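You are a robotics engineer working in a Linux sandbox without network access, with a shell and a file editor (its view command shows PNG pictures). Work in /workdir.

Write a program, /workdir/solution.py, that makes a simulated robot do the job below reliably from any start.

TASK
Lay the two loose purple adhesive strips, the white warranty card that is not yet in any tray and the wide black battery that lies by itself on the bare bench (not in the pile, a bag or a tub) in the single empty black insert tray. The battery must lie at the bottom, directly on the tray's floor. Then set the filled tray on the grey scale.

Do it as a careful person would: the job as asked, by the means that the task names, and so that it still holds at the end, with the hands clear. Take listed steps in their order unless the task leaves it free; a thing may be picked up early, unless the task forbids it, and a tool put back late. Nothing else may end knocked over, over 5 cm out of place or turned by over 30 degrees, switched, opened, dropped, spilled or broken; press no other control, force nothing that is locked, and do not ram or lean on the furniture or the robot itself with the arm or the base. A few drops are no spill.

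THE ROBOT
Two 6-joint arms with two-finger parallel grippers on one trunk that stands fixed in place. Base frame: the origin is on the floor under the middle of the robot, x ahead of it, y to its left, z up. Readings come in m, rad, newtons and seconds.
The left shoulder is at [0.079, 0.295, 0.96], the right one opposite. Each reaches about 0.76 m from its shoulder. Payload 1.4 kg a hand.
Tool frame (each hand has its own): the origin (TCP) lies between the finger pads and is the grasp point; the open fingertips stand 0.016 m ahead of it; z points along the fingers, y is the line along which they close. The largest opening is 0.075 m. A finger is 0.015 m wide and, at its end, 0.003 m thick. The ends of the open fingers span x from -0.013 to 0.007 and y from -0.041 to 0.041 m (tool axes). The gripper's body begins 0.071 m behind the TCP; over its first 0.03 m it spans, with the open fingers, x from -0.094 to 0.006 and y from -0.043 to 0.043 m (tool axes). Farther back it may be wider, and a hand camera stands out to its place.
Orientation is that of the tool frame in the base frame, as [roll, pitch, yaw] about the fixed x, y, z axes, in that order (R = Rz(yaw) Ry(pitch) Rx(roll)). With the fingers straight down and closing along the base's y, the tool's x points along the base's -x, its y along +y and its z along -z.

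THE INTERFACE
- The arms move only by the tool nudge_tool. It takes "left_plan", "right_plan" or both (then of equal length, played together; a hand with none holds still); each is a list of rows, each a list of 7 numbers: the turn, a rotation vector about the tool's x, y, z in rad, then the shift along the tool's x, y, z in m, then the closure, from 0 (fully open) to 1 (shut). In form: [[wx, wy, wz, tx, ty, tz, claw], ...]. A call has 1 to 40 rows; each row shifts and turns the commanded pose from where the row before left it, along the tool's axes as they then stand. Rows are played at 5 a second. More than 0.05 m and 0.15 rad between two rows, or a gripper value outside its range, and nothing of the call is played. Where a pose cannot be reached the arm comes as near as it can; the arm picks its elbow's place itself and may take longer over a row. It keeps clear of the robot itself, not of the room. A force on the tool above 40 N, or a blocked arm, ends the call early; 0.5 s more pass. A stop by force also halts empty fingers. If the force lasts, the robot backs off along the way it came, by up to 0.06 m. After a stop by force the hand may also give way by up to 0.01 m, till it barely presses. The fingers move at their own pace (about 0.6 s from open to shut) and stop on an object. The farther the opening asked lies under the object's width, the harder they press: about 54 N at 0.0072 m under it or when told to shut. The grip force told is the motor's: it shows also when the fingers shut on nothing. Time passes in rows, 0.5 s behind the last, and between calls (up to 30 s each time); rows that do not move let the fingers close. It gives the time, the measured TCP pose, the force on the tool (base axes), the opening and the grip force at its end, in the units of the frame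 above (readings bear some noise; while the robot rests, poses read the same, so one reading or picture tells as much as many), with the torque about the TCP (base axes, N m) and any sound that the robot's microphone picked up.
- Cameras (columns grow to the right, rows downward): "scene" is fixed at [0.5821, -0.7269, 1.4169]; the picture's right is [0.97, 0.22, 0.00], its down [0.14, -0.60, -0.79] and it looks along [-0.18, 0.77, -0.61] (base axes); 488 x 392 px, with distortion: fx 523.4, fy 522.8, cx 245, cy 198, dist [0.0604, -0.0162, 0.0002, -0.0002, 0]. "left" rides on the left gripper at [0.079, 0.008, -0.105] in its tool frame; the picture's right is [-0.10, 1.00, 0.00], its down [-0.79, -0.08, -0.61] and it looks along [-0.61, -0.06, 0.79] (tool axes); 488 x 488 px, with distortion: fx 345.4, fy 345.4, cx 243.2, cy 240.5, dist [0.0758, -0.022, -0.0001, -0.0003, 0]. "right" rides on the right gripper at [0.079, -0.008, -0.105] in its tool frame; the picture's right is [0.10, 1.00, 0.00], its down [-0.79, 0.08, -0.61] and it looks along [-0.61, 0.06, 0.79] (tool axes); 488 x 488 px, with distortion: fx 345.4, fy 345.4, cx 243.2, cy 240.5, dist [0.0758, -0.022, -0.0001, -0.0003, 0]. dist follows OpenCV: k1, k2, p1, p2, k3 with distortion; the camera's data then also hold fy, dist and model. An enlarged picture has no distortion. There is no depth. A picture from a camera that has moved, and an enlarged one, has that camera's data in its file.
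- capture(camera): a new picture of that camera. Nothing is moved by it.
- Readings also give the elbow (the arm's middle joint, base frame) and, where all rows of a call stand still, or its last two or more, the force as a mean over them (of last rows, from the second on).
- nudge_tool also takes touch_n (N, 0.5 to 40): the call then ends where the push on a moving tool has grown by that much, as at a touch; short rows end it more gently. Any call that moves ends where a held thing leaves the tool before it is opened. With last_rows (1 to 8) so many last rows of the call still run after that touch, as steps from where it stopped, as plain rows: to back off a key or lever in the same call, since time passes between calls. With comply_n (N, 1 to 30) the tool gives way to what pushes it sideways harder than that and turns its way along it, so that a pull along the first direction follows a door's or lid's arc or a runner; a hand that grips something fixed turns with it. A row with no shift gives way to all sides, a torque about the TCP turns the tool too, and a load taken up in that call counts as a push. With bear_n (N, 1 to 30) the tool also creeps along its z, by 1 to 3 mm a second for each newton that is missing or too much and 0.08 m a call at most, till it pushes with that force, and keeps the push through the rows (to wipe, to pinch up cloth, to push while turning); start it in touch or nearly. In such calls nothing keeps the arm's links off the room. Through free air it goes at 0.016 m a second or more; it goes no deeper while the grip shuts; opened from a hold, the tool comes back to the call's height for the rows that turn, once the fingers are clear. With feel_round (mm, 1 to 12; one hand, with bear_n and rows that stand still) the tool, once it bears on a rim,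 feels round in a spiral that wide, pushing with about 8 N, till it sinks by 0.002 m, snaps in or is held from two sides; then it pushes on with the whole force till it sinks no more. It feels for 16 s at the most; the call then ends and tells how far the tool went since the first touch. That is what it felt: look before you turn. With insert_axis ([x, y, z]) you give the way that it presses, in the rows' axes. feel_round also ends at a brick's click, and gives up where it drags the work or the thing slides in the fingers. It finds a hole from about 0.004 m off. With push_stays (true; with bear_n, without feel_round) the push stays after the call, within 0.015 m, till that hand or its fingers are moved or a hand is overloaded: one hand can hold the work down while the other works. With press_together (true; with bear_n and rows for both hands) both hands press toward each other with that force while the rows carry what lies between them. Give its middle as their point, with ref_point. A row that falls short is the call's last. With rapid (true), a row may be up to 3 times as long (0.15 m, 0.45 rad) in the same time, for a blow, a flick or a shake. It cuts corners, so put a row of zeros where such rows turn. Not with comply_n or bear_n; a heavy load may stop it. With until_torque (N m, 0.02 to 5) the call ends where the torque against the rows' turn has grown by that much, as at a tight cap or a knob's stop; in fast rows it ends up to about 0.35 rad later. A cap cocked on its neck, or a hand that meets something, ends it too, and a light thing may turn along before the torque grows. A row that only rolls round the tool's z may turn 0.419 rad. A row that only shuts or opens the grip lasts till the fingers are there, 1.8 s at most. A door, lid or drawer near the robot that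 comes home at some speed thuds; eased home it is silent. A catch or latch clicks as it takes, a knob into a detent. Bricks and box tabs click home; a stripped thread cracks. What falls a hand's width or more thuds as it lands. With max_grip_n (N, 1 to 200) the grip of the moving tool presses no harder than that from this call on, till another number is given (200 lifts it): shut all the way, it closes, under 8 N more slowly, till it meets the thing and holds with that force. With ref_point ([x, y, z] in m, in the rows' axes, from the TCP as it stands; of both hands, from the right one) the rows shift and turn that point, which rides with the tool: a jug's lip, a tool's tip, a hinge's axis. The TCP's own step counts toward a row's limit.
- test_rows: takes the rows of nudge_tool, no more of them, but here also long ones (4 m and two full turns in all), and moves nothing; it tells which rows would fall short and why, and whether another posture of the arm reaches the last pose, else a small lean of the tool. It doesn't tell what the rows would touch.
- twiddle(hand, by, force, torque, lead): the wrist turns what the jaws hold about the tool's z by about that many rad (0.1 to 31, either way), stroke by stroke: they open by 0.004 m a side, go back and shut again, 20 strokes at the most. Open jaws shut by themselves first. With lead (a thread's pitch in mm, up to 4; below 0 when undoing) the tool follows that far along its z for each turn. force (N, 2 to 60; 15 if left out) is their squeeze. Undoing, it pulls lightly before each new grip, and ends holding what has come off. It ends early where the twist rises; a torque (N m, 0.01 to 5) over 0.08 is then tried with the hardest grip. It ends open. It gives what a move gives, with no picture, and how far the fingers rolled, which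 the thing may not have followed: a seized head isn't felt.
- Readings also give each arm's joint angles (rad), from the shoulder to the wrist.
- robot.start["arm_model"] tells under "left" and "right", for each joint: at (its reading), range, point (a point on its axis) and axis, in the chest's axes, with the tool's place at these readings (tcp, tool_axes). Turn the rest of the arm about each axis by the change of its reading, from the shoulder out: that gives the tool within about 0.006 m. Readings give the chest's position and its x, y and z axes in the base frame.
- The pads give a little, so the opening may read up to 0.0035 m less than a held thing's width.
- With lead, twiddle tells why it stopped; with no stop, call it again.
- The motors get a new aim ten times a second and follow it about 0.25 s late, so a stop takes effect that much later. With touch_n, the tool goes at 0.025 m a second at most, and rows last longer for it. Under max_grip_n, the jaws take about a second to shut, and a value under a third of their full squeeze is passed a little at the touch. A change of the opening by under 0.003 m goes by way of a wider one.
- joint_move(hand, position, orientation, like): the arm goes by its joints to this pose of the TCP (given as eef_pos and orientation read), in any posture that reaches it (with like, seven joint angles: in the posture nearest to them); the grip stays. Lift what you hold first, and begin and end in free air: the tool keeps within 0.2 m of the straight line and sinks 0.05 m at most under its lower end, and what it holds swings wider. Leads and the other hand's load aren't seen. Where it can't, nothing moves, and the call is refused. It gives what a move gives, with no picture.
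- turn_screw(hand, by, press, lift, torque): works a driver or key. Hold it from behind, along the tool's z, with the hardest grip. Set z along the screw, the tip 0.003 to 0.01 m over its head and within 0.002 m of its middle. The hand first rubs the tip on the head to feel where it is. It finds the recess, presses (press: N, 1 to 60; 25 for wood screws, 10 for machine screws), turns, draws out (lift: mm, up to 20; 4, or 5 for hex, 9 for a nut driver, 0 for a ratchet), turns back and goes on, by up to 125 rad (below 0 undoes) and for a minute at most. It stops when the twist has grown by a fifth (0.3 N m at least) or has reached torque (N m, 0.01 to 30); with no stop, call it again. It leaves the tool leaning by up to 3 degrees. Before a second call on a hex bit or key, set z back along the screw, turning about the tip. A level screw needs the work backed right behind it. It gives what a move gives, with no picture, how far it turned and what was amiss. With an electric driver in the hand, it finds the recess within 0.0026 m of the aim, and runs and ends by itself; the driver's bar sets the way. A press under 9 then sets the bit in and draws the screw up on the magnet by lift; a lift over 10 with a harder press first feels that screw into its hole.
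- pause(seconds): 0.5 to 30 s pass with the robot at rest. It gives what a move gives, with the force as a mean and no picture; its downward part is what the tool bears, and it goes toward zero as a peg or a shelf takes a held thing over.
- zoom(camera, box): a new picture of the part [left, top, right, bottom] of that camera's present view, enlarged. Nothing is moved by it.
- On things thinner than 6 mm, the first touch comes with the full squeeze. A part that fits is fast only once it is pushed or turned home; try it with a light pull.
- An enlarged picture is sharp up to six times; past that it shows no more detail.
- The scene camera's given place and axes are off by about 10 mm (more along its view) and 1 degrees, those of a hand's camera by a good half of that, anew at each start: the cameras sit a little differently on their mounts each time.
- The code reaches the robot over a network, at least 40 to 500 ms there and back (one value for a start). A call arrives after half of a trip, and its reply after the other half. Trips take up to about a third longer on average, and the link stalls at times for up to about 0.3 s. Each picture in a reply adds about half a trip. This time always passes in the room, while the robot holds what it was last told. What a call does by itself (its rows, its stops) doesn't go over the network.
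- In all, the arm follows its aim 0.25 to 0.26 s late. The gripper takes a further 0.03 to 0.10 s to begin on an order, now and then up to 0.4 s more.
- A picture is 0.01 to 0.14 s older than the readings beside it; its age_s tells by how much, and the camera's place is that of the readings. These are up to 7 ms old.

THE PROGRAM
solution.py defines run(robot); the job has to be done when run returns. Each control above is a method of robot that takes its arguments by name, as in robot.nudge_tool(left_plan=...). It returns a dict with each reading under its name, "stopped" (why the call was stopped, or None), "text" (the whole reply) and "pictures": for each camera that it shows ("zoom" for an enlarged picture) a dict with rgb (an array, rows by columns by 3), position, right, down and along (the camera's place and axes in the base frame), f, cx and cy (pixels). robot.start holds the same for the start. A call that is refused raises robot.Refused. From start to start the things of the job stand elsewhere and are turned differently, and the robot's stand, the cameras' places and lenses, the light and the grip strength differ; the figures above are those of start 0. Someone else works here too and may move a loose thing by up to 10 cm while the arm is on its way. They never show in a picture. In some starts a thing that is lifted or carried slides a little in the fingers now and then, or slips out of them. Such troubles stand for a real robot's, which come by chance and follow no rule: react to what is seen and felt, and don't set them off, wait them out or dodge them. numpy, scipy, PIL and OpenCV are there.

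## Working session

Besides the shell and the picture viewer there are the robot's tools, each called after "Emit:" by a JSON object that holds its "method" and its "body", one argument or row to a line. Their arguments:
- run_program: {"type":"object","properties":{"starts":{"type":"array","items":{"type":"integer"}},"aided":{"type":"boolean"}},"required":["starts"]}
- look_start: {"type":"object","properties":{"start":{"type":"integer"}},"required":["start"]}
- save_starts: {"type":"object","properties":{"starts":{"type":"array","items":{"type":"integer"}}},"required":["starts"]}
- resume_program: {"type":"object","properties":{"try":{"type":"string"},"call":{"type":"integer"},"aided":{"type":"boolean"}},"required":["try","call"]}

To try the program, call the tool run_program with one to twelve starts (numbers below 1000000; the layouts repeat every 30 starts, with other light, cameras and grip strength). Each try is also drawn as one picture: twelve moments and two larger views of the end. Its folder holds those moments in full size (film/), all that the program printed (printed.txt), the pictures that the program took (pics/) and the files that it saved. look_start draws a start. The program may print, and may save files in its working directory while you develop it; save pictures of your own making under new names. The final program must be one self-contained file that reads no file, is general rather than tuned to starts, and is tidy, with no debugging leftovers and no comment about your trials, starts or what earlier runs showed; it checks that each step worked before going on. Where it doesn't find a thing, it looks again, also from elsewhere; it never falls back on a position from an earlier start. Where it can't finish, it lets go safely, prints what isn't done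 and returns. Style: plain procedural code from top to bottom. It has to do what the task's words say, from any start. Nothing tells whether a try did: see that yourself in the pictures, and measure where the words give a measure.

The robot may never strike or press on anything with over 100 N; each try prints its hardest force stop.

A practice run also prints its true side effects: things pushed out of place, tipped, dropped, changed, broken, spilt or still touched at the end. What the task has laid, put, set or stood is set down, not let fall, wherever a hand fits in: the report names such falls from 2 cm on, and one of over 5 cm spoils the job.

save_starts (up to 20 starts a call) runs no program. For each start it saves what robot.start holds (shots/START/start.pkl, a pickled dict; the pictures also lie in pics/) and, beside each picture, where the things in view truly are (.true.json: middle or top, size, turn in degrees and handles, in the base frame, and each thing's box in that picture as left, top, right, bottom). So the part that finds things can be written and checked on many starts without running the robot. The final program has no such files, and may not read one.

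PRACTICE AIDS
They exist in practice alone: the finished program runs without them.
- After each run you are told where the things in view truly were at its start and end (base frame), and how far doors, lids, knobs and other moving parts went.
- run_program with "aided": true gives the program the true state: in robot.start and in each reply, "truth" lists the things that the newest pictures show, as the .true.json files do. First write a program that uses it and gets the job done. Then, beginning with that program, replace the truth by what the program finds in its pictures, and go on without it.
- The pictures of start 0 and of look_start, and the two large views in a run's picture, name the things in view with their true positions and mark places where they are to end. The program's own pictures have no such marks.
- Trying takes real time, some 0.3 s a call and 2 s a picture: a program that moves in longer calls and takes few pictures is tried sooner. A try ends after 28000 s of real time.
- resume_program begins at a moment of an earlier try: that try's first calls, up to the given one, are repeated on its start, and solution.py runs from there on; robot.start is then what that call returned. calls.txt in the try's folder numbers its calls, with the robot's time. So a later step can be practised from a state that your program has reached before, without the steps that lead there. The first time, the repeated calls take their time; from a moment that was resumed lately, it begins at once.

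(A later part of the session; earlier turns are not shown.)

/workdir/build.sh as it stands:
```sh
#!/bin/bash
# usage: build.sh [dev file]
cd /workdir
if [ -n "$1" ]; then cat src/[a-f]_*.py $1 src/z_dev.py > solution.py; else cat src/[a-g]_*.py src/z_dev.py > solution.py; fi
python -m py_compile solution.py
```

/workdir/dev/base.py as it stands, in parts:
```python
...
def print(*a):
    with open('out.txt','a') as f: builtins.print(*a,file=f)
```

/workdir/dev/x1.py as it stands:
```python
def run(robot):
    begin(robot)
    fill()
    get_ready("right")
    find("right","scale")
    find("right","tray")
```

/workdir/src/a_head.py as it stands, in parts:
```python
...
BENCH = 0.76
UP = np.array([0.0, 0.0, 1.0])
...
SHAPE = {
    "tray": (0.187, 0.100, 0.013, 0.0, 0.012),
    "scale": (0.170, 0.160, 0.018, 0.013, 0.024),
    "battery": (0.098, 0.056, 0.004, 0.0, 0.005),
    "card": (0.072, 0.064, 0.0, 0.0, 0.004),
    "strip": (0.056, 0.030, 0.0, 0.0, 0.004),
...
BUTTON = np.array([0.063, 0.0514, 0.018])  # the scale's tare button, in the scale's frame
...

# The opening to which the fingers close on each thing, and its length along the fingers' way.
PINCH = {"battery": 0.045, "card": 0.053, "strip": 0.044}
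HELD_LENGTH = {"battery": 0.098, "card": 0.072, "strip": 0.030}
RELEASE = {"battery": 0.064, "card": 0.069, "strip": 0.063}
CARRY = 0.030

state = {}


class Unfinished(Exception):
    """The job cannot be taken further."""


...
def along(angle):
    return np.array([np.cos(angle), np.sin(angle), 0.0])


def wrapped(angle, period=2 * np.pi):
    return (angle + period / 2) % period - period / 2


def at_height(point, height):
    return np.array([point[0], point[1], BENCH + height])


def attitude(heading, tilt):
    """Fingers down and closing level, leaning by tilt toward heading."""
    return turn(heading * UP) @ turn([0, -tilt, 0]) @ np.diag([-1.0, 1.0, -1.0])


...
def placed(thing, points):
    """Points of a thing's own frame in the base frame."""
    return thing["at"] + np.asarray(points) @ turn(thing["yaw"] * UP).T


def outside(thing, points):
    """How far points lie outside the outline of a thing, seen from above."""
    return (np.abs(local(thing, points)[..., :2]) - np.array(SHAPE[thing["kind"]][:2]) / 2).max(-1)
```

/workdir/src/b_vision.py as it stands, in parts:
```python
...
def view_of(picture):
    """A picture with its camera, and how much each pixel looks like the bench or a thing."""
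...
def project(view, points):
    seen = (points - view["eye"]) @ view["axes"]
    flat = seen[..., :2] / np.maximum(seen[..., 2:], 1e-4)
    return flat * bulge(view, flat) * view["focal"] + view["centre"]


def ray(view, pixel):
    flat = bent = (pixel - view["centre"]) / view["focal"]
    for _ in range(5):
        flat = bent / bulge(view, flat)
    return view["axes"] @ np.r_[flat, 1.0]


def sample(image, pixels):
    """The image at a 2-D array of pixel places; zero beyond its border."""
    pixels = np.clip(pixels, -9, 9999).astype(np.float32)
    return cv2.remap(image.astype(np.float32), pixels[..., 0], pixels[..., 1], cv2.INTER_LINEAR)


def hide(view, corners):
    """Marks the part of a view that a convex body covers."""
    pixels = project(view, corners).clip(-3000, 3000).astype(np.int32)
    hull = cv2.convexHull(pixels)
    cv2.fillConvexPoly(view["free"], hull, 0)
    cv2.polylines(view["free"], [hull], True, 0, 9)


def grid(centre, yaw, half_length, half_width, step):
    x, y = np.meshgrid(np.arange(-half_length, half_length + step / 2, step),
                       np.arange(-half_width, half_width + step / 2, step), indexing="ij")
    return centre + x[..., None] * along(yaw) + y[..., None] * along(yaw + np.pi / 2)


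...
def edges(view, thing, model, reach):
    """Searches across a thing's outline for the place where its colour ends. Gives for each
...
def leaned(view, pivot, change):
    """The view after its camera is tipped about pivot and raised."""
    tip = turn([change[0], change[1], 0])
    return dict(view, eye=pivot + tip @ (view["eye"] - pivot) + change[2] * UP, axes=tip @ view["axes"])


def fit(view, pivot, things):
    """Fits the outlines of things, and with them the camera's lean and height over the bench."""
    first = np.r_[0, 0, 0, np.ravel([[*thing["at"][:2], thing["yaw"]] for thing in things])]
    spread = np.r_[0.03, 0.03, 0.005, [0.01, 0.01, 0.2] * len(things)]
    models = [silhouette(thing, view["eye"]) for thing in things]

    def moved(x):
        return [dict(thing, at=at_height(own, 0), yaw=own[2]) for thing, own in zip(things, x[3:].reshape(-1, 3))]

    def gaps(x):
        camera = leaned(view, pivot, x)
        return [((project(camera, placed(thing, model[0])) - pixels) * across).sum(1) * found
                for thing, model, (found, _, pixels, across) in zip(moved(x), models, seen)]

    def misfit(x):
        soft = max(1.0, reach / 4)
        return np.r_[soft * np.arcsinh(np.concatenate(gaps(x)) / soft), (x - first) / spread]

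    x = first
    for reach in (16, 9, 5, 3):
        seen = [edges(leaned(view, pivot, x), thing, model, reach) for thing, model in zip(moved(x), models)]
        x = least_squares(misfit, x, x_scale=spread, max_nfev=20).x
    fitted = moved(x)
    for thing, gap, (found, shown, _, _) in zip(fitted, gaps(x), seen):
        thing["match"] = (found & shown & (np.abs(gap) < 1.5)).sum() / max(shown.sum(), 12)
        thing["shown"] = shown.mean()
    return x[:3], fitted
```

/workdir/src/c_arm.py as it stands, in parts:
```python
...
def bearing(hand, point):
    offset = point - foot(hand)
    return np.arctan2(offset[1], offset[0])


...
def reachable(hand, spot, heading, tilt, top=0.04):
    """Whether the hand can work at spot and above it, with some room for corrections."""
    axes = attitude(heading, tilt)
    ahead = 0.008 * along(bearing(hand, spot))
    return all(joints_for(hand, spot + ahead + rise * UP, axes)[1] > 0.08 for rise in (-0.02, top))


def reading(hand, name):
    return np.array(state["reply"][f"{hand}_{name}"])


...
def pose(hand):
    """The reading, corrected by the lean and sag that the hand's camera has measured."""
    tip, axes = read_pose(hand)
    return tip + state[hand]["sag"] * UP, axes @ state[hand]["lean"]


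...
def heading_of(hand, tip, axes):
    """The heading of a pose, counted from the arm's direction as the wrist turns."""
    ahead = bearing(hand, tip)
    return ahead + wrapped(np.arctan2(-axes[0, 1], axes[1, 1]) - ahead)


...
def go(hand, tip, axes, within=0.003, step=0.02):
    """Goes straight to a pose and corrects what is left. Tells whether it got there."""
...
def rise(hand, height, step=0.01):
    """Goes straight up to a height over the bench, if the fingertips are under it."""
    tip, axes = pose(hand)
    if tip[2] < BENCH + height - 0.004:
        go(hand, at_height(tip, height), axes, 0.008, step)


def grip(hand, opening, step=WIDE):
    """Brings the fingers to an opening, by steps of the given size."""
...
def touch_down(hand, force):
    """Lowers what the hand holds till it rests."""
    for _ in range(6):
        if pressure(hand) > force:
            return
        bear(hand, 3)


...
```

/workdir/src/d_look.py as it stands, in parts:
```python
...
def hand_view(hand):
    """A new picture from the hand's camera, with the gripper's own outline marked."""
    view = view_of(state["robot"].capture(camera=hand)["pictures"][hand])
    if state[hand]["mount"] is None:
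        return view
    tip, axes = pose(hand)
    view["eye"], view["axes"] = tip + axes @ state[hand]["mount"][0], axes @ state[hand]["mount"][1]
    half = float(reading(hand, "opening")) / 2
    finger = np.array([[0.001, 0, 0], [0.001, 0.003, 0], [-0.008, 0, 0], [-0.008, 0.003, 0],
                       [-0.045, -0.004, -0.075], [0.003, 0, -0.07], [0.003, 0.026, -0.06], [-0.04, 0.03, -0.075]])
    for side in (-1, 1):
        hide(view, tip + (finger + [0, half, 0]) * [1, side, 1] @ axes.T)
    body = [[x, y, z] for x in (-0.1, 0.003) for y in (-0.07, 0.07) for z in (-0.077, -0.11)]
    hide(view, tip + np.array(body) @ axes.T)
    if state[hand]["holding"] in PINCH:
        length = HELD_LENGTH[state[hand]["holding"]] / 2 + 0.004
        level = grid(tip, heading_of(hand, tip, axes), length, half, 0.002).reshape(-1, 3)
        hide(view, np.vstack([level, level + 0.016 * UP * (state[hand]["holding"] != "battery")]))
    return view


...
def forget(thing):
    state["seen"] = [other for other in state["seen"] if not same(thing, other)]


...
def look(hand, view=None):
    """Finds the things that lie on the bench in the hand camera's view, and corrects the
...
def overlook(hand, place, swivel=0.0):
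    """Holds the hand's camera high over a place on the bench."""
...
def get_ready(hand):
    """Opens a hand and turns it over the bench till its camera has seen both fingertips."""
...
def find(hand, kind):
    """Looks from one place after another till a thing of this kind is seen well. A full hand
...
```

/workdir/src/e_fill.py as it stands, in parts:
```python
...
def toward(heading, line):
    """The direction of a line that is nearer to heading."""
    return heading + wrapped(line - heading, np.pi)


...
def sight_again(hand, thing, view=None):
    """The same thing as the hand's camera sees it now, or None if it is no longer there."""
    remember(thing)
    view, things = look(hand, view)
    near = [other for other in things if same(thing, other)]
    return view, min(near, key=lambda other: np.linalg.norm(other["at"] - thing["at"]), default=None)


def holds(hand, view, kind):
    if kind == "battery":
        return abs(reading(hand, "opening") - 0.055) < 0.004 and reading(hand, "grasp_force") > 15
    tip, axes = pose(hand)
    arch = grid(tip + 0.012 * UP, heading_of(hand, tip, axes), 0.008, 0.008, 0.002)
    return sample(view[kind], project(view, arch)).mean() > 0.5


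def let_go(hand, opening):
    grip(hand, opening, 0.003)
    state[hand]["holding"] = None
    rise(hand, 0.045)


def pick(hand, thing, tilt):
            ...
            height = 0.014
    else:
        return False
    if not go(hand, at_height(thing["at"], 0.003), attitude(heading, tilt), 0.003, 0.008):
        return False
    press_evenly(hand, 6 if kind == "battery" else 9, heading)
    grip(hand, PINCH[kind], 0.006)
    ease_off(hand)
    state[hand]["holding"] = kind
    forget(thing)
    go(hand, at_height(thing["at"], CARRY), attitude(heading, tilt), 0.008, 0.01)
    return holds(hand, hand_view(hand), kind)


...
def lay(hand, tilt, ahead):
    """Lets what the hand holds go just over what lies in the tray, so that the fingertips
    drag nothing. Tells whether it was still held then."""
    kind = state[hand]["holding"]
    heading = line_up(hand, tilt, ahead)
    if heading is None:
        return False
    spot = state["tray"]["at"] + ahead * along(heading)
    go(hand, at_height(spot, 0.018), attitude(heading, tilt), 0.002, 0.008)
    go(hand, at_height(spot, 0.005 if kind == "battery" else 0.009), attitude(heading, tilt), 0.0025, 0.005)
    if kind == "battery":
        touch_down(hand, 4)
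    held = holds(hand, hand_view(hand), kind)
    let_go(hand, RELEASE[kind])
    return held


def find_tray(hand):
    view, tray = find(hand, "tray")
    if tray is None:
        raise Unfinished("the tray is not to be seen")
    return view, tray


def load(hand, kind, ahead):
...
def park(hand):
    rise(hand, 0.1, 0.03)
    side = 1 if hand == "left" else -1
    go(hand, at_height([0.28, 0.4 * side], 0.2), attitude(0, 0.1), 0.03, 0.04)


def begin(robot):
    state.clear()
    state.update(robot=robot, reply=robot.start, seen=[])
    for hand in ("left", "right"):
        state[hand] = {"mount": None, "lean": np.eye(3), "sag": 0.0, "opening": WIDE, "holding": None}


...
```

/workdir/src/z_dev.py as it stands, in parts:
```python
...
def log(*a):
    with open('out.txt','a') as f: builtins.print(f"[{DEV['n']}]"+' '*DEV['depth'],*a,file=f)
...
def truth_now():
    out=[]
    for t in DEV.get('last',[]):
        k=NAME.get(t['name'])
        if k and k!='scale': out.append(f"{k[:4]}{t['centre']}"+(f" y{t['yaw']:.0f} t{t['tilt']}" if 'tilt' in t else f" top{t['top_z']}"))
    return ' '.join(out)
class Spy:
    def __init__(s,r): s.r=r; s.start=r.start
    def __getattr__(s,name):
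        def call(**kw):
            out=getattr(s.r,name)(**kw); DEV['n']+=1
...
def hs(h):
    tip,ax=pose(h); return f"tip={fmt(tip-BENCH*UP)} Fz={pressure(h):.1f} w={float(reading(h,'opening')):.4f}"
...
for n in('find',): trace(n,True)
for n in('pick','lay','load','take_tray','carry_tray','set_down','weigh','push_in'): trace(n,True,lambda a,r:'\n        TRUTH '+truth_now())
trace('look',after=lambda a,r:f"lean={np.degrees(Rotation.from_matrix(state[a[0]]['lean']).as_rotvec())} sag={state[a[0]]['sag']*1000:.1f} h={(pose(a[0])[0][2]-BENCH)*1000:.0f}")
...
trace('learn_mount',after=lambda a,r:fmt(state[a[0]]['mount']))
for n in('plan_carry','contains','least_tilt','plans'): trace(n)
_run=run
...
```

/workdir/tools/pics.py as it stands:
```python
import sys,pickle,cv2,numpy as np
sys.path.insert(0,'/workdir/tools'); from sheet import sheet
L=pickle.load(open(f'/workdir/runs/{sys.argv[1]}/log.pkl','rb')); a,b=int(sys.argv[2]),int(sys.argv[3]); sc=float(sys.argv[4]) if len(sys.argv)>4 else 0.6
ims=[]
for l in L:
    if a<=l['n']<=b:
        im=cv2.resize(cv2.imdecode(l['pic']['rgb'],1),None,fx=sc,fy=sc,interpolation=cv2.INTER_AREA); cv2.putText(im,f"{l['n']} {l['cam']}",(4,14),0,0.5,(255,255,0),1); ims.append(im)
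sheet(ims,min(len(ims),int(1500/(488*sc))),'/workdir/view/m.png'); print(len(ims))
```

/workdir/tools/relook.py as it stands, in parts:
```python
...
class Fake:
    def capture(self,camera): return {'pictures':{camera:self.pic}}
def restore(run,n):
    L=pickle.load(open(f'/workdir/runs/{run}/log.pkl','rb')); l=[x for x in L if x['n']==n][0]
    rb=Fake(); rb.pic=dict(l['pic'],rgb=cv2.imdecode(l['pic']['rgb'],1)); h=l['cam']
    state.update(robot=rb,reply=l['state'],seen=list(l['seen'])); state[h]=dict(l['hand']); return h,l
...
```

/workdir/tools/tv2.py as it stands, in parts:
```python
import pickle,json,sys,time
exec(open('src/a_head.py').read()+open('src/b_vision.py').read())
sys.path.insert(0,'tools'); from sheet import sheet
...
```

View /workdir/view/m.png

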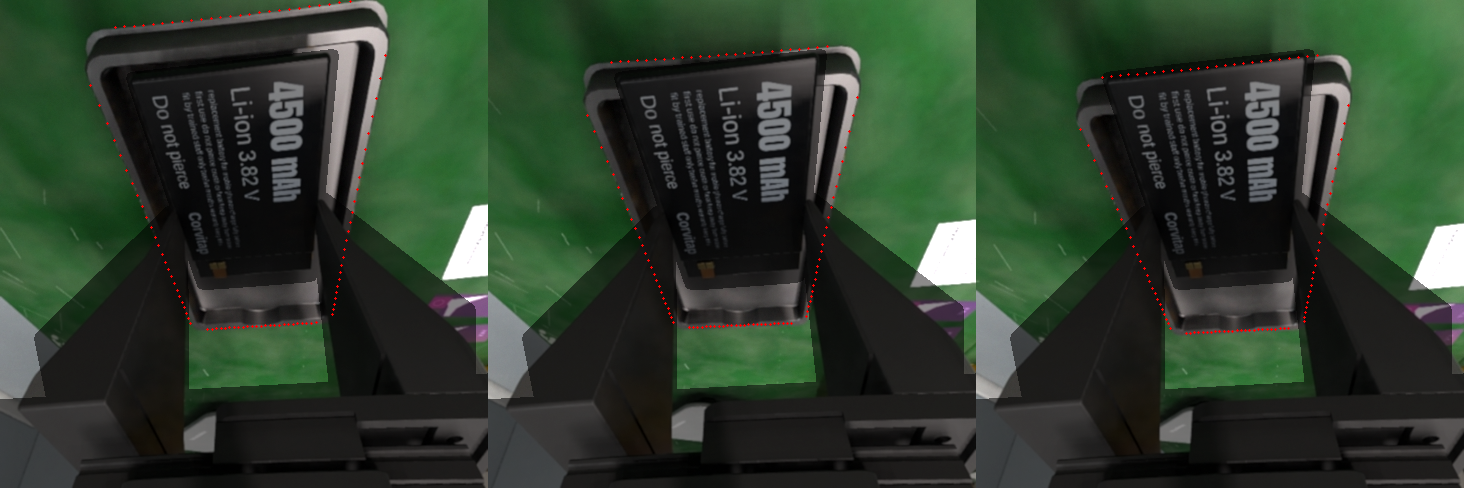

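```bash
cd /workdir && python - <<'E'
s=open('src/b_vision.py').read()
s=s.replace('''    for reach in (16, 9, 5, 3):
        seen = [edges(leaned(view, pivot, x), thing, model, reach) for thing, model in zip(moved(x), models)]
''','''    for reach in (45, 18, 9, 5, 3):
        seen = [edges(leaned(view, pivot, x), thing, model, min(reach, round(250 * SHAPE[thing["kind"]][0])))
                for thing, model in zip(moved(x), models)]
''')
open('src/b_vision.py','w').write(s)
E
./build.sh dev/x1.py
cat > tools/reg.py <<'E'
import sys,time; sys.path.insert(0,'/workdir/tools')
from relook import *
def f(x): return f"<{x['kind'][:4]} {x['at'][0]*1000:.0f},{x['at'][1]*1000:.0f} y{np.degrees(x['yaw'])%180:.0f} s{x['score']:.2f} m{x['match']:.2f} v{x['shown']:.1f}>"
run=sys.argv[1]; L=pickle.load(open(f'/workdir/runs/{run}/log.pkl','rb'))
ns=[int(a) for a in sys.argv[2:]] or [l['n'] for l in L if l['cam']!='scene' and l['hand']['mount'] is not None]
for n in ns:
    h,l=restore(run,n); t=time.time(); z=pose(h)[0][2]-BENCH; v,things=look(h)
    print(n,f"h{z*1000:.0f}",state[h]['holding'] or '',' '.join(f(x) for x in things),np.round(np.degrees(Rotation.from_matrix(state[h]['lean']).as_rotvec()[:2]),1),round(state[h]['sag']*1000,1),f'{time.time()-t:.1f}s')
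E
python tools/reg.py 015_start7 36 41 48; python tools/reg.py 015_start5 | cut -c1-220
```

```text
36 h29 battery <tray 327,107 y131 s0.86 m0.97 v0.7> [-0.2  0. ] 1.2 0.4s
41 h32 battery <tray 325,106 y130 s0.90 m0.98 v0.5> [-0.4 -0.4] 1.5 0.4s
48 h29 battery <tray 325,105 y130 s0.90 m0.95 v0.4> [-0.1 -0.3] 1.6 0.4s
12 h154  <stri 545,102 y35 s0.96 m0.95 v1.0> <stri 580,70 y46 s0.94 m0.98 v1.0> <batt 481,-63 y130 s0.83 m0.95 v0.8> [ 3.9 -2.7] -0.2 0.8s
14 h147  <batt 479,-76 y130 s0.97 m0.72 v1.0> <tray 367,72 y131 s0.97 m0.83 v1.0> <card 501,145 y45 s0.96 m1.00 v0.8> [ 1.9 -1. ] 4.8 0.9s
16 h152  <batt 489,-72 y131 s1.01 m0.93 v1.0> <tray 378,74 y131 s0.99 m1.00 v0.4> <stri 588,62 y45 s0.99 m0.95 v0.8> <stri 554,93 y34 s0.96 m1.00 v0.6> [ 2.3 -1.8] 4.6 1.0s
20 h38  <batt 496,-62 y131 s0.99 m1.00 v1.0> [ 1.9 -2.8] 0.2 0.4s
22 h15  <batt 494,-62 y131 s1.04 m0.89 v1.0> [ 1.8 -2.7] 0.4 0.3s
30 h27 battery  [ 1.8 -2.7] 0.4 0.4s
33 h31 battery <tray 368,74 y131 s0.97 m0.97 v0.7> [ 2.4 -1.9] 0.6 0.4s
35 h33 battery <tray 368,75 y131 s1.01 m1.00 v0.3> <card 501,149 y45 s0.80 m1.00 v0.2> [ 2.5 -1.2] 0.0 0.4s
41 h4 battery <tray 366,80 y131 s1.01 m1.00 v0.5> [ 1.5 -1. ] 0.3 0.3s
45 h44  <tray 370,76 y131 s1.01 m0.95 v0.6> <card 499,150 y136 s0.98 m1.00 v0.3> [ 2.1 -1. ] 0.1 0.5s
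48 h161  <card 498,161 y46 s0.99 m1.00 v1.0> <tray 363,86 y130 s0.99 m0.88 v0.4> <stri 540,105 y35 s0.96 m0.95 v1.0> <stri 574,74 y46 s0.96 m0.92 v0.9> [ 1.4 -2.5] -2.5 1.1s
51 h39  <card 489,167 y46 s1.04 m1.00 v1.0> <stri 564,80 y44 s1.00 m0.98 v1.0> <stri 531,111 y35 s0.98 m0.93 v1.0> [2.3 0.1] 1.5 0.5s
57 h15  <card 488,165 y45 s1.08 m1.00 v1.0> <stri 529,109 y34 s1.05 m0.95 v1.0> <stri 563,78 y44 s0.99 m0.95 v0.5> [2.4 0.2] 0.4 0.4s
72 h30 card <stri 530,109 y34 s1.04 m0.95 v1.0> <stri 563,78 y44 s1.01 m0.96 v0.6> [1.9 0.2] 1.4 0.4s
75 h32 card <tray 366,73 y130 s1.00 m0.93 v0.7> [ 0.7 -1.4] 0.5 0.4s
77 h33 card <tray 368,74 y130 s1.01 m1.00 v0.3> [ 0.7 -1. ] 0.2 0.4s
82 h8 card <tray 369,76 y131 s1.01 m0.96 v0.5> [ 0.5 -0.9] 0.0 0.3s
86 h44  <tray 370,75 y131 s1.02 m0.91 v0.5> [ 0.8 -1.2] 0.0 0.5s
89 h165  <stri 577,74 y46 s1.02 m0.95 v1.0> <stri 543,105 y35 s0.99 m0.95 v1.0> <tray 366,83 y131 s0.97 m0.88 v0.3> [ 2.1 -1.2] 2.9 1.0s
93 h34  <stri 580,79 y44 s1.06 m0.95 v1.0> <stri 546,110 y35 s1.03 m0.98 v1.0> [ 1.4 -1.3] 0.3 0.4s
95 h15  <stri 545,110 y35 s1.07 m0.98 v1.0> <stri 579,80 y45 s1.03 m0.91 v1.0> [ 1.5 -1.2] 0.6 0.4s
107 h30 strip <stri 546,110 y35 s1.06 m0.98 v1.0> [ 1.5 -1.2] -0.2 0.4s
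110 h30 strip <tray 366,72 y131 s1.02 m0.96 v0.7> [ 2.7 -2. ] 0.6 0.4s
112 h34 strip <tray 367,75 y131 s1.02 m1.00 v0.3> [ 2.7 -1.3] 0.3 0.4s
116 h9 strip <tray 369,75 y131 s1.01 m1.00 v0.7> [ 2.4 -2. ] 0.7 0.3s
120 h44  <tray 368,77 y131 s1.00 m0.96 v0.6> [ 1.9 -1.2] 0.1 0.4s
123 h162  <stri 543,104 y36 s1.02 m0.95 v1.0> <tray 366,83 y131 s0.81 m0.90 v0.3> [ 2.4 -2. ] 1.8 1.0s
126 h37  <stri 543,107 y35 s1.07 m0.95 v1.0> [ 1.5 -1.6] 1.0 0.4s
129 h13  <stri 543,107 y35 s1.08 m0.95 v1.0> [ 1.1 -1.5] 1.1 0.3s
139 h28 strip  [ 1.1 -1.5] 1.1 0.4s
142 h30 strip <tray 366,72 y130 s1.02 m0.96 v0.7> [ 2.2 -1.9] 0.5 0.4s
144 h33 strip <tray 385,58 y131 s1.01 m0.97 v0.3> [ 1.9 -1.2] 0.2 0.4s
148 h9 strip <tray 370,78 y131 s0.99 m1.00 v0.5> [ 0.4 -1.2] 0.2 0.3s
152 h45  <tray 371,76 y131 s1.01 m0.96 v0.6> [ 1.9 -1.2] -0.0 0.4s
165 h158  <scal 623,-257 y180 s0.95 m1.00 v0.9> [0.7 0.4] 1.9 0.8s
167 h146  <tray 360,83 y134 s1.03 m1.00 v1.0> [1.3 1.4] 0.2 0.8s
```

```bash
cd /workdir && python tools/relook.py 015_start5 142 144 112 | grep tray; grep -n "^\[14[0-9]\]" runs/015_start5/out.txt | cut -c1-200
```

```text
142 tray [0.368 0.075] 132 1.02 fit [-0.973  0.635] -0.6 0.96 0.7 
144 tray [0.37  0.075] 132 1.01 fit [0.667 0.22 ] -0.4 0.97 0.33 
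112 tray [0.367 0.075] 132 1.02 fit [0.548 0.472] -0.3 1.0 0.33 
90:[142]   < holds (left strip) = True tip=[0.341,0.108,0.030] Fz=-0.2 w=0.0433
91:[142]   < look (left) = (view (<tray 0.366,0.072 y130 s1.00 m0.97 v0.7>)) lean=[ 2.2 -1.8 -2. ] sag=0.5 h=29
92:[144]   < holds (left strip) = True tip=[0.376,0.057,0.033] Fz=2.7 w=0.0433
93:[144]   < look (left) = (view (<tray 0.370,0.075 y131 s0.99 m1.00 v0.3>)) lean=[ 2.2 -1.2 -2. ] sag=0.3 h=32
94:[148]   < holds (left strip) = True tip=[0.381,0.063,0.009] Fz=3.2 w=0.0433
```

View /workdir/view/m.png

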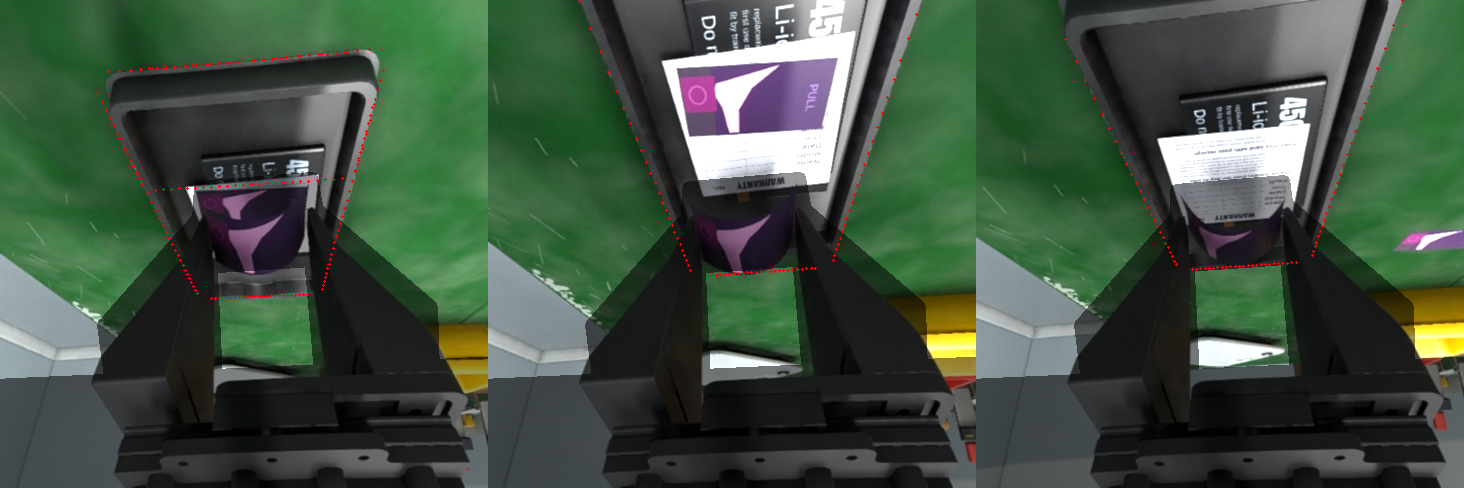

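```bash
cd /workdir && python - <<'E'
s=open('src/d_look.py').read()
s=s.replace('''        length = HELD_LENGTH[state[hand]["holding"]] / 2 + 0.004
        level = grid(tip, heading_of(hand, tip, axes), length, half, 0.002).reshape(-1, 3)
        hide(view, np.vstack([level, level + 0.016 * UP * (state[hand]["holding"] != "battery")]))
''','''        sheet = state[hand]["holding"] != "battery"
        length = HELD_LENGTH[state[hand]["holding"]] / 2 + (0.008 if sheet else 0.004)
        level = grid(tip, heading_of(hand, tip, axes), length, half, 0.002).reshape(-1, 3)
        hide(view, np.vstack([level, level + (0.02 if sheet else 0.003) * UP]))
''')
open('src/d_look.py','w').write(s)
s=open('src/z_dev.py').read()
s=s.replace("def __init__(s,r): s.r=r; s.start=r.start","""def __init__(s,r):
        s.r=r; s.start=dict(r.start)
        if 'scene' not in s.start.get('pictures',{}): s.start['pictures']=r.capture(camera='scene')['pictures']""")
open('src/z_dev.py','w').write(s)
E
cat > dev/x2.py <<'E'


def run(robot):
    begin(robot)
    h="right"
    get_ready(h)
    tray=find(h,"tray")[1]
    heading=toward(bearing(h,tray["at"]),tray["yaw"]+np.pi/2)
    tilt=np.radians(25)
    def snap(msg):
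        v=hand_view(h); log(msg,hs(h),reading(h,'moment'),reading(h,'grasp_force'),truth_now()); return v
    for side,depth in ((1,0.004),(-1,0.004)):
        grip(h,0.028)
        for height in (0.04,0.022,0.022):
            heading=toward(heading,tray["yaw"]+np.pi/2)
            spot=tray["at"]+side*0.087*along(heading+np.pi/2)
            go(h,at_height(spot,height),attitude(heading,tilt),height/8)
            tray=sight_again(h,tray)[1] or tray
        heading=toward(heading,tray["yaw"]+np.pi/2)
        spot=tray["at"]+side*0.087*along(heading+np.pi/2)
        go(h,at_height(spot,depth),attitude(heading,tilt),0.002,0.006)
        snap('down')
        touch_down(h,3)
        snap('touch')
        grip(h,0,0.006)
        snap('shut')
        go(h,at_height(spot,0.035),attitude(heading,tilt),0.003,0.006)
        snap('up')
        robot.capture(camera="scene")
        go(h,at_height(spot+[0.03,-0.06,0],0.035),attitude(heading-0.3,tilt),0.003,0.01)
        snap('moved')
        go(h,at_height(spot,0.035),attitude(heading,tilt),0.003,0.01)
        snap('back')
        go(h,at_height(spot,depth+0.002),attitude(heading,tilt),0.002,0.005)
        touch_down(h,3)
        snap('set')
        let_go(h,0.028)
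        snap('clear')
E
./build.sh dev/x2.py; python tools/reg.py 015_start5 144 112 77
python - <<'E'
import sys; sys.path.insert(0,'/workdir/tools')
from relook import *
d=pickle.load(open('/workdir/shots/0/start.pkl','rb')); v=view_of(d['pictures']['scene'])
for p in [(140,208),(170,260),(200,315),(235,375)]:
    r=ray(v,np.array(p,float)); q=v['eye']+r*(BENCH-v['eye'][2])/r[2]; print(p,q,(q[:2]-[0.564,0.005])@[-.707,-.707])
E
```

```text
144 h33 strip <tray 370,75 y131 s1.01 m1.00 v0.3> [ 2.2 -1.2] 0.3 0.4s
112 h34 strip <tray 367,75 y131 s1.02 m1.00 v0.3> [ 2.7 -1.3] 0.3 0.4s
77 h33 card <tray 368,74 y130 s1.01 m1.00 v0.3> [ 0.7 -1. ] 0.2 0.4s
(140, 208) [0.196 0.022 0.76 ] 0.24829997176839447
(170, 260) [ 0.303 -0.104  0.76 ] 0.2618369580179291
(200, 315) [ 0.391 -0.211  0.76 ] 0.275264538868518
(235, 375) [ 0.471 -0.303  0.76 ] 0.283973205982736
```

Emit:
{"method": "resume_program", "body": {
  "try": "015_start5",
  "call": 167,
  "aided": true
}}

```text
start 5: the program ran to its end; ended at 373 s after 103 calls; force stops 0; side effects: none; picture: runs/016_start5/film.png
truly, at the start (base frame, m): wide battery middle [0.481, -0.057, 0.762], turned -45.0 degrees; insert top [0.359, 0.079, 0.762], turned -45.0 degrees; adhesive strip middle [0.534, 0.11, 0.76], its own corners [[0.503, 0.104, 0.76], [0.522, 0.08, 0.76], [0.565, 0.116, 0.76], [0.546, 0.139, 0.76]], 100% lying open; adhesive strip middle [0.569, 0.081, 0.76], its own corners [[0.54, 0.07, 0.76], [0.562, 0.05, 0.76], [0.599, 0.093, 0.76], [0.576, 0.112, 0.76]], 100% lying open; warranty card middle [0.488, 0.163, 0.76], its own corners [[0.44, 0.156, 0.76], [0.489, 0.114, 0.76], [0.536, 0.17, 0.76], [0.487, 0.211, 0.76]], 100% lying open; insert tray middle [0.361, 0.078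, 0.767], turned -45.0 degrees; check scale middle [0.616, -0.255, 0.769], turned 90.0 degrees; short battery middle [0.564, 0.416, 0.794], turned -67.0 degrees; short battery middle [0.561, 0.422, 0.767], turned -57.0 degrees; short battery middle [0.571, 0.417, 0.771], turned -60.0 degrees; short battery middle [0.559, 0.424, 0.762], turned -56.0 degrees; phone battery middle [0.645, 0.027, 0.765], turned 45.0 degrees; returns tub middle [0.661, 0.011, 0.785], turned -45.0 degrees; phone battery middle [0.677, -0.006, 0.765], turned 46.0 degrees
truly, at the end (base frame, m): wide battery middle [0.364, 0.087, 0.764], turned -48.0 degrees; insert top [0.361, 0.078, 0.762], turned -49.0 degrees; adhesive strip middle [0.369, 0.066, 0.767], its own corners [[0.338, 0.059, 0.767], [0.358, 0.036, 0.767], [0.4, 0.073, 0.767], [0.381, 0.096, 0.767]], 100% lying open; adhesive strip middle [0.352, 0.095, 0.767], its own corners [[0.322, 0.087, 0.767], [0.342, 0.065, 0.767], [0.383, 0.103, 0.767], [0.363, 0.125, 0.767]], 100% lying open; warranty card middle [0.364, 0.087, 0.766], its own corners [[0.366, 0.135, 0.766], [0.317, 0.094, 0.766], [0.363, 0.039, 0.766], [0.412, 0.079, 0.766]], 100% lying open; insert tray middle [0.362, 0.076, 0.767], turned -49.0 degrees; check scale middle [0.616, -0.255, 0.769], turned 90.0 degrees; phone battery middle [0.645, 0.027, 0.765], turned 45.0 degrees; returns tub middle [0.661, 0.011, 0.785], turned -45.0 degrees; phone battery middle [0.677, -0.006, 0.765], turned 46.0 degrees; check scale tare button middle [0.678, -0.203, 0.779], slid to -0.0 (shut 0.0, open 0.002); short battery middle [0.564, 0.416, 0.794], turned -67.0 degrees; insert tray middle [0.448, 0.651, 0.807], turned -49.0 degrees; short battery middle [0.561, 0.422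, 0.767], turned -57.0 degrees; short battery middle [0.559, 0.424, 0.762], turned -56.0 degrees; insert tray middle [0.448, 0.649, 0.794], turned -50.0 degrees
truly, parts that move: check scale tare button slides from 0 (shut) to 2 (open) mm: -0 at the start, -0 to -0 on the way, -0 at the end
```

```bash
cd /workdir && cut -c1-330 runs/016_start5/out.txt | sed -e 's/stri\[[^]]*\] top[0-9.]*//g'; python tools/pics.py 016_start5 20 60 0.75
```

```text
[5] < learn_mount (right (view view)) = None None
[10] < learn_mount (right (view view view view)) = None None
[14] < learn_mount (right (view view view view view view)) = None ([0.071,-0.004,-0.118] R)
[14] > find (right tray)
[16]  < look (right) = (view (<tray 0.363,0.095 y133 s0.98 m0.92 v1.0>)) lean=[-0.2 -3.7  0. ] sag=-3.1 h=151
[16] < find  = (view <tray 0.363,0.095 y133 s0.98 m0.92 v1.0>) 
[19] < look (right None) = (view (<tray 0.360,0.090 y135 s1.00 m0.95 v0.4>)) lean=[-0.3 -4.   0. ] sag=-1.3 h=42
[24] < look (right None) = (view (<tray 0.357,0.083 y135 s0.80 m0.95 v0.4>)) lean=[ 1.4 -2.8 -0.7] sag=-6.4 h=15
[27] < look (right None) = (view (<tray 0.359,0.083 y135 s0.91 m0.89 v0.5>)) lean=[ 1.3 -2.4 -0.7] sag=-5.9 h=24
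[33] down tip=[0.299,0.146,0.004] Fz=-0.1 w=0.0275 [-0.1  0.1  0. ] 0.1 batt[0.362, 0.088, 0.764] y-44 t0   card[0.365, 0.088, 0.766] top0.766 tray[0.361, 0.078, 0.767] y-45 t0 tray[0.448, 0.651, 0.807] y-49 t0
[35] < touch_down (right 3) = None tip=[0.297,0.143,0.000] Fz=3.6 w=0.0275
[36] touch tip=[0.297,0.143,0.000] Fz=3.6 w=0.0275 [-0. -0.  0.] 0.1 batt[0.362, 0.088, 0.764] y-44 t0   card[0.365, 0.088, 0.767] top0.767 tray[0.361, 0.078, 0.767] y-45 t0 tray[0.448, 0.651, 0.807] y-49 t0
[38] shut tip=[0.296,0.144,0.001] Fz=3.0 w=0.0040 [ 0.1  0.  -0. ] 56.0 batt[0.362, 0.087, 0.764] y-44 t0   card[0.365, 0.087, 0.767] top0.767 tray[0.362, 0.077, 0.767] y-45 t0 tray[0.448, 0.651, 0.807] y-49 t0 tray[0.448, 0.649, 0.794] y-50 t0
[41] up tip=[0.298,0.146,0.036] Fz=-2.4 w=0.0040 [0.1 0.1 0. ] 56.3 batt[0.363, 0.088, 0.799] y-45 t0   card[0.366, 0.088, 0.801] top0.801 tray[0.362, 0.077, 0.801] y-46 t0
[45] moved tip=[0.328,0.085,0.036] Fz=-2.3 w=0.0040 [0.  0.1 0.1] 56.1 batt[0.374, 0.012, 0.8] y-62 t1   card[0.376, 0.011, 0.802] top0.803 tray[0.37, 0.002, 0.802] y-63 t1
[48] back tip=[0.298,0.145,0.035] Fz=-0.2 w=0.0040 [ 0.1  0.  -0.1] 56.5 batt[0.365, 0.086, 0.798] y-44 t0   card[0.368, 0.086, 0.8] top0.801 tray[0.364, 0.076, 0.801] y-46 t0
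[53] < touch_down (right 3) = None tip=[0.296,0.142,0.000] Fz=4.2 w=0.0040
[54] set tip=[0.296,0.142,0.000] Fz=4.2 w=0.0040 [0.1 0.1 0.1] 55.7 batt[0.363, 0.084, 0.765] y-44 t0   card[0.366, 0.084, 0.767] top0.767 tray[0.362, 0.073, 0.767] y-46 t0 tray[0.448, 0.651, 0.807] y-49 t0 tray[0.448, 0.649, 0.794] y-50 t0
[58] clear tip=[0.296,0.143,0.049] Fz=-2.2 w=0.0278 [ 0.1  0.  -0. ] 0.0 batt[0.363, 0.085, 0.764] y-44 t0   card[0.366, 0.085, 0.766] top0.766 tray[0.362, 0.074, 0.767] y-46 t0
[61] < look (right None) = (view (<tray 0.363,0.080 y134 s0.91 m0.87 v0.6>)) lean=[ 0.1 -2.3 -0.1] sag=-6.6 h=39
[64] < look (right None) = (view (<tray 0.362,0.078 y134 s0.85 m0.84 v0.5>)) lean=[ 1.  -2.6 -0.5] sag=-4.3 h=22
[66] < look (right None) = (view (<tray 0.362,0.077 y135 s0.85 m0.78 v0.5>)) lean=[ 1.2 -2.4 -0.6] sag=-4.2 h=21
[72] down tip=[0.423,0.015,0.002] Fz=-0.7 w=0.0278 [-0.  -0.1  0. ] 0.1 batt[0.363, 0.085, 0.764] y-44 t0   card[0.366, 0.085, 0.767] top0.767 tray[0.362, 0.074, 0.767] y-46 t0 tray[0.448, 0.651, 0.807] y-49 t0
[74] < touch_down (right 3) = None tip=[0.423,0.015,0.001] Fz=3.4 w=0.0278
[75] touch tip=[0.423,0.015,0.001] Fz=3.4 w=0.0278 [-0.1  0.1 -0. ] 0.0 batt[0.363, 0.085, 0.764] y-44 t0   card[0.366, 0.085, 0.767] top0.767 tray[0.362, 0.074, 0.767] y-45 t0 tray[0.448, 0.651, 0.807] y-49 t0
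[77] shut tip=[0.422,0.016,0.001] Fz=4.0 w=0.0055 [-0.   0.   0.1] 44.6 batt[0.363, 0.086, 0.764] y-45 t0   card[0.364, 0.086, 0.767] top0.767 tray[0.362, 0.076, 0.767] y-46 t0 tray[0.448, 0.651, 0.807] y-49 t0
[80] up tip=[0.423,0.014,0.035] Fz=-2.4 w=0.0057 [-0.1 -0.   0. ] 43.4 batt[0.367, 0.087, 0.795] y-48 t1   card[0.369, 0.088, 0.798] top0.798 tray[0.365, 0.077, 0.798] y-49 t1
[85] moved tip=[0.452,-0.045,0.035] Fz=-3.0 w=0.0056 [-0. -0.  0.] 44.2 batt[0.42, 0.044, 0.797] y-65 t1   card[0.421, 0.044, 0.799] top0.8 tray[0.415, 0.034, 0.799] y-66 t1
[88] back tip=[0.424,0.016,0.037] Fz=1.4 w=0.0056 [-0.1 -0.1 -0. ] 43.5 batt[0.369, 0.088, 0.798] y-48 t1   card[0.37, 0.089, 0.801] top0.802 tray[0.367, 0.078, 0.801] y-49 t1
[97] < touch_down (right 3) = None tip=[0.419,0.013,0.001] Fz=4.9 w=0.0056
[98] set tip=[0.419,0.013,0.001] Fz=4.9 w=0.0056 [-0.  -0.  -0.1] 43.6 batt[0.364, 0.087, 0.764] y-48 t0   card[0.365, 0.087, 0.767] top0.767 tray[0.362, 0.076, 0.767] y-49 t0 tray[0.448, 0.651, 0.807] y-49 t0 tray[0.448, 0.649, 0.794] y-50 t0
[102] clear tip=[0.421,0.010,0.046] Fz=-0.6 w=0.0278 [-0.  0.  0.] 0.1 batt[0.364, 0.087, 0.764] y-48 t0   card[0.364, 0.087, 0.766] top0.766 tray[0.362, 0.076, 0.767] y-49 t0 tray[0.448, 0.651, 0.807] y-49 t0 tray[0.448, 0.649, 0.794] y-50 t0
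[102] END cpu 6 batt[0.364, 0.087, 0.764] y-48 t0   card[0.364, 0.087, 0.766] top0.766 tray[0.362, 0.076, 0.767] y-49 t0 tray[0.448, 0.651, 0.807] y-49 t0 tray[0.448, 0.649, 0.794] y-50 t0
11
```

View /workdir/view/m.png

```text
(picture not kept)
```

```bash
cd /workdir && ls runs | tail -3 && python tools/pics.py 016_start5 60 103 0.6 && cat /workdir/runs/015_start5/printed.txt | head -30
```

```text
015_start5
015_start7
016_start5
12
```

```bash
cd /workdir && python - <<'E'
s=open('src/a_head.py').read()
s=s.replace('''CARRY = 0.030
''','''CARRY = 0.030

# The tray is carried by an end wall: how far that is from its middle, the opening with which
# the fingers straddle it, and how high it is lifted.
WALL = 0.087
STRADDLE = 0.028
LIFT = 0.036
''')
s=s.replace('''def outside(thing, points):''','''def box(thing, half_length, half_width, low, high):
    """The corners of a box round the middle of a thing."""
    return placed(thing, [[x, y, z] for x in (-half_length, half_length) for y in (-half_width, half_width)
                          for z in (low, high)])


def outside(thing, points):''')
open('src/a_head.py','w').write(s)

s=open('src/d_look.py').read()
a=s.index('    if state[hand]["holding"] in PINCH:'); b=s.index('    return view\n\n\ndef fingertip')
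s=s[:a]+'''    if state[hand]["holding"]:
        hide(view, tip + state[hand]["bulk"] @ axes.T)
'''+s[b:]
open('src/d_look.py','w').write(s)

s=open('src/e_fill.py').read()
s=s.replace('''def holds(hand, view, kind):
    if kind == "battery":
''','''def take_hold(hand, kind, corners):
    """Notes what the hand holds, and the room that this takes up in front of its camera."""
    tip, axes = pose(hand)
    state[hand].update(holding=kind, bulk=(corners - tip) @ axes)


def holds(hand, view, kind):
    if kind == "tray":
        return 0.002 < reading(hand, "opening") < 0.014 and reading(hand, "grasp_force") > 15
    if kind == "battery":
''')
s=s.replace('''    state[hand]["holding"] = kind
    forget(thing)
''','''    half_width = float(reading(hand, "opening")) / 2
    take_hold(hand, kind, box({"at": pose(hand)[0], "yaw": heading}, HELD[kind][0], half_width, 0, HELD[kind][1]))
    forget(thing)
''')
s=s.replace('0.005 if kind == "battery" else 0.009)','0.005 if kind == "battery" else 0.0115)')
s=s.replace('''    grip(hand, opening, 0.003)
    state[hand]["holding"] = None
    rise(hand, 0.045)
''','''    grip(hand, opening, 0.003)
    state[hand]["holding"] = None
    rise(hand, height)
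''').replace('def let_go(hand, opening):','def let_go(hand, opening, height=0.045):')
open('src/e_fill.py','w').write(s)
s=open('src/a_head.py').read()
s=s.replace('''# The opening to which the fingers close on each thing, and its length along the fingers' way.
PINCH = {"battery": 0.045, "card": 0.053, "strip": 0.044}
HELD_LENGTH = {"battery": 0.098, "card": 0.072, "strip": 0.030}
RELEASE = {"battery": 0.064, "card": 0.069, "strip": 0.063}
''','''# The openings at which the fingers hold and free each thing, and how far it then stands out
# ahead of the fingertips and above them.
PINCH = {"battery": 0.045, "card": 0.053, "strip": 0.044}
RELEASE = {"battery": 0.064, "card": 0.069, "strip": 0.063}
HELD = {"battery": (0.053, 0.003), "card": (0.044, 0.02), "strip": (0.023, 0.02)}
''')
open('src/a_head.py','w').write(s)
E
cat > src/f_weigh.py <<'E'


# ---------------------------------------------------------------- carrying the tray

def tub_points(view, centre):
    """Points at the carried tray's height that the coloured tubs may take up."""
    points = grid(at_height(centre, 0.045), 0, 0.24, 0.24, 0.004)
    vivid = sample(view["vivid"] * view["free"], project(view, points)) > 0.5
    solid = cv2.morphologyEx(vivid.astype(np.uint8), cv2.MORPH_OPEN, np.ones((2, 2))) > 0
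    return points[solid & (outside(state["tray"], points) > 0)]


def wall(centre, heading, side):
    """The middle of an end wall of the tray, which then lies across the heading."""
    return centre + side * WALL * along(heading + np.pi / 2)


def berths(scale, tubs, headings):
    """Places and headings for the tray on the scale, each with its cost: near the middle,
    and clear of the tare button and the tubs."""
    shifts = [np.zeros(3)] + [size * along(k * np.pi / 6) for size in (0.01, 0.02, 0.03) for k in range(12)]
    for heading in headings:
        for shift in shifts:
            tray = {"kind": "tray", "at": scale["at"] + shift, "yaw": heading + np.pi / 2}
            room = min(outside(tray, placed(scale, BUTTON)), outside(tray, tubs).min(initial=1)) - 0.01
            if room > 0.004:
                yield (np.linalg.norm(shift) + 2.5 * max(0.018 - room, 0)) * 100, tray["at"], heading


def plan_carry(hand, tray, scale, tubs):
    """Chooses the wall to hold, the fingers' lean and heading there, and the tray's berth."""
    first = toward(bearing(hand, tray["at"]), tray["yaw"] + np.pi / 2)
    grasps = [(side, heading, tilt) for side in (1, -1) for heading in (first, first + np.pi)
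              for tilt in np.radians(np.arange(10, 46, 5))
              if reachable(hand, wall(tray["at"], heading, side), heading, tilt)]
    ends = berths(scale, tubs, bearing(hand, scale["at"]) + np.radians(np.arange(-100, 101, 8)))
    options = [(cost + 2 * tilt + 0.4 * abs(wrapped(last - heading)), side, heading, tilt, goal, last)
               for cost, goal, last in ends for side, heading, tilt in grasps]
    for _, side, heading, tilt, goal, last in sorted(options, key=lambda option: option[0]):
        if reachable(hand, wall(goal, last, side) + 0.018 * UP, last, tilt):
            return side, heading, tilt, goal, last
    raise Unfinished("the hand cannot reach both the tray and the scale")


def take_tray(hand, side, heading, tilt):
    """Straddles an end wall of the tray, pinches it and lifts. Gives the heading there, or
    None if the hand does not hold the tray."""
    grip(hand, STRADDLE)
    tray, height = state["tray"], 0.05
    for _ in range(5):
        go(hand, at_height(wall(tray["at"], heading, side), height), attitude(heading, tilt), height / 8)
        seen = sight_again(hand, tray)[1]
        if seen is None:
            return None
        shift = np.linalg.norm(seen["at"] - tray["at"])
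        tray, heading = seen, toward(heading, seen["yaw"] + np.pi / 2)
        if height < 0.03 and shift < 0.006:
            break
        if shift < 0.015:
            height = 0.026
    else:
        return None
    spot = wall(tray["at"], heading, side)
    if not go(hand, at_height(spot, 0.005), attitude(heading, tilt), 0.002, 0.006):
        return None
    touch_down(hand, 3)
    grip(hand, 0, 0.006)
    take_hold(hand, "tray", box(tray, 0.097, 0.053, 0, 0.014))
    forget(tray)
    state["tray"] = tray
    go(hand, at_height(spot, LIFT), attitude(heading, tilt), 0.003, 0.006)
    return heading if holds(hand, None, "tray") else None


def move_tray(hand, side, tilt, centre, heading):
    """Carries the tray level to a place and heading, in short stages. Tells whether it is still held."""
    tip, axes = pose(hand)
    first = heading_of(hand, tip, axes)
    start = wall(tip, first, -side)
    swing = heading_of(hand, centre, attitude(heading, tilt)) - first
    count = int(max(np.linalg.norm((centre - start)[:2]) / 0.06, abs(swing) / 0.4)) + 1
    for s in np.linspace(0, 1, count + 1)[1:]:
        state["tray"] = {"kind": "tray", "at": at_height(start + s * (centre - start), 0),
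                         "yaw": first + s * swing + np.pi / 2}
        arrived = go(hand, at_height(wall(state["tray"]["at"], first + s * swing, side), LIFT),
                     attitude(first + s * swing, tilt), 0.004, 0.012)
        if not holds(hand, None, "tray"):
            return False
        if not arrived:
            raise Unfinished("the way to the scale is blocked")
    return True


def turning_place(hand, start, goal, tubs):
    """A place on the way where the tray can turn without touching a tub."""
    place = (start + goal) / 2
    for _ in range(12):
        if np.linalg.norm((tubs - place)[:, :2], axis=1).min(initial=1) > 0.125:
            break
        place = place - 0.01 * along(bearing(hand, place))
    return place


def set_down(hand, height):
    """Lowers the tray till it rests and opens the fingers."""
    tip, axes = pose(hand)
    go(hand, at_height(tip, height + 0.006), axes, 0.002, 0.005)
    touch_down(hand, 3)
    let_go(hand, STRADDLE, height + 0.05)


def weigh(hand):
    get_ready(hand)
    for _ in range(4):
        view, scale = find(hand, "scale")
        if scale is None:
            raise Unfinished("the scale is not to be seen")
        tubs = tub_points(view, scale["at"])
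        view, state["tray"] = find_tray(hand)
        tubs = np.vstack([tubs, tub_points(view, state["tray"]["at"])])
        side, heading, tilt, goal, last = plan_carry(hand, state["tray"], scale, tubs)
        heading = take_tray(hand, side, heading, tilt)
        if heading is not None:
            via = turning_place(hand, state["tray"]["at"], goal, tubs)
            if all(move_tray(hand, side, tilt, *stage) for stage in ((via, heading), (via, last), (goal, last))):
                seen = sight_again(hand, scale)[1]
                if seen:
                    move_tray(hand, side, tilt, goal + seen["at"] - scale["at"], last)
                    sight_again(hand, seen)
                set_down(hand, SHAPE["scale"][2])
                hand_view(hand)
                overlook(hand, goal)
                hand_view(hand)
                return
        let_go(hand, STRADDLE)
    raise Unfinished("the tray does not stay in the hand")
E
cat > dev/x3.py <<'E'


def run(robot):
    begin(robot)
    state["tray"]={"kind":"tray","at":np.array([0.36,0.08,BENCH]),"yaw":-0.78}
    weigh("right")
    park("right")
E
sed -i "s/for n in('plan_carry','contains','least_tilt','plans'): trace(n)/for n in('plan_carry','contains','least_tilt','turning_place'): trace(n)/; s/'take_tray','carry_tray','set_down'/'take_tray','move_tray','set_down'/" src/z_dev.py
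./build.sh dev/x3.py
```

```text
(no output)
```

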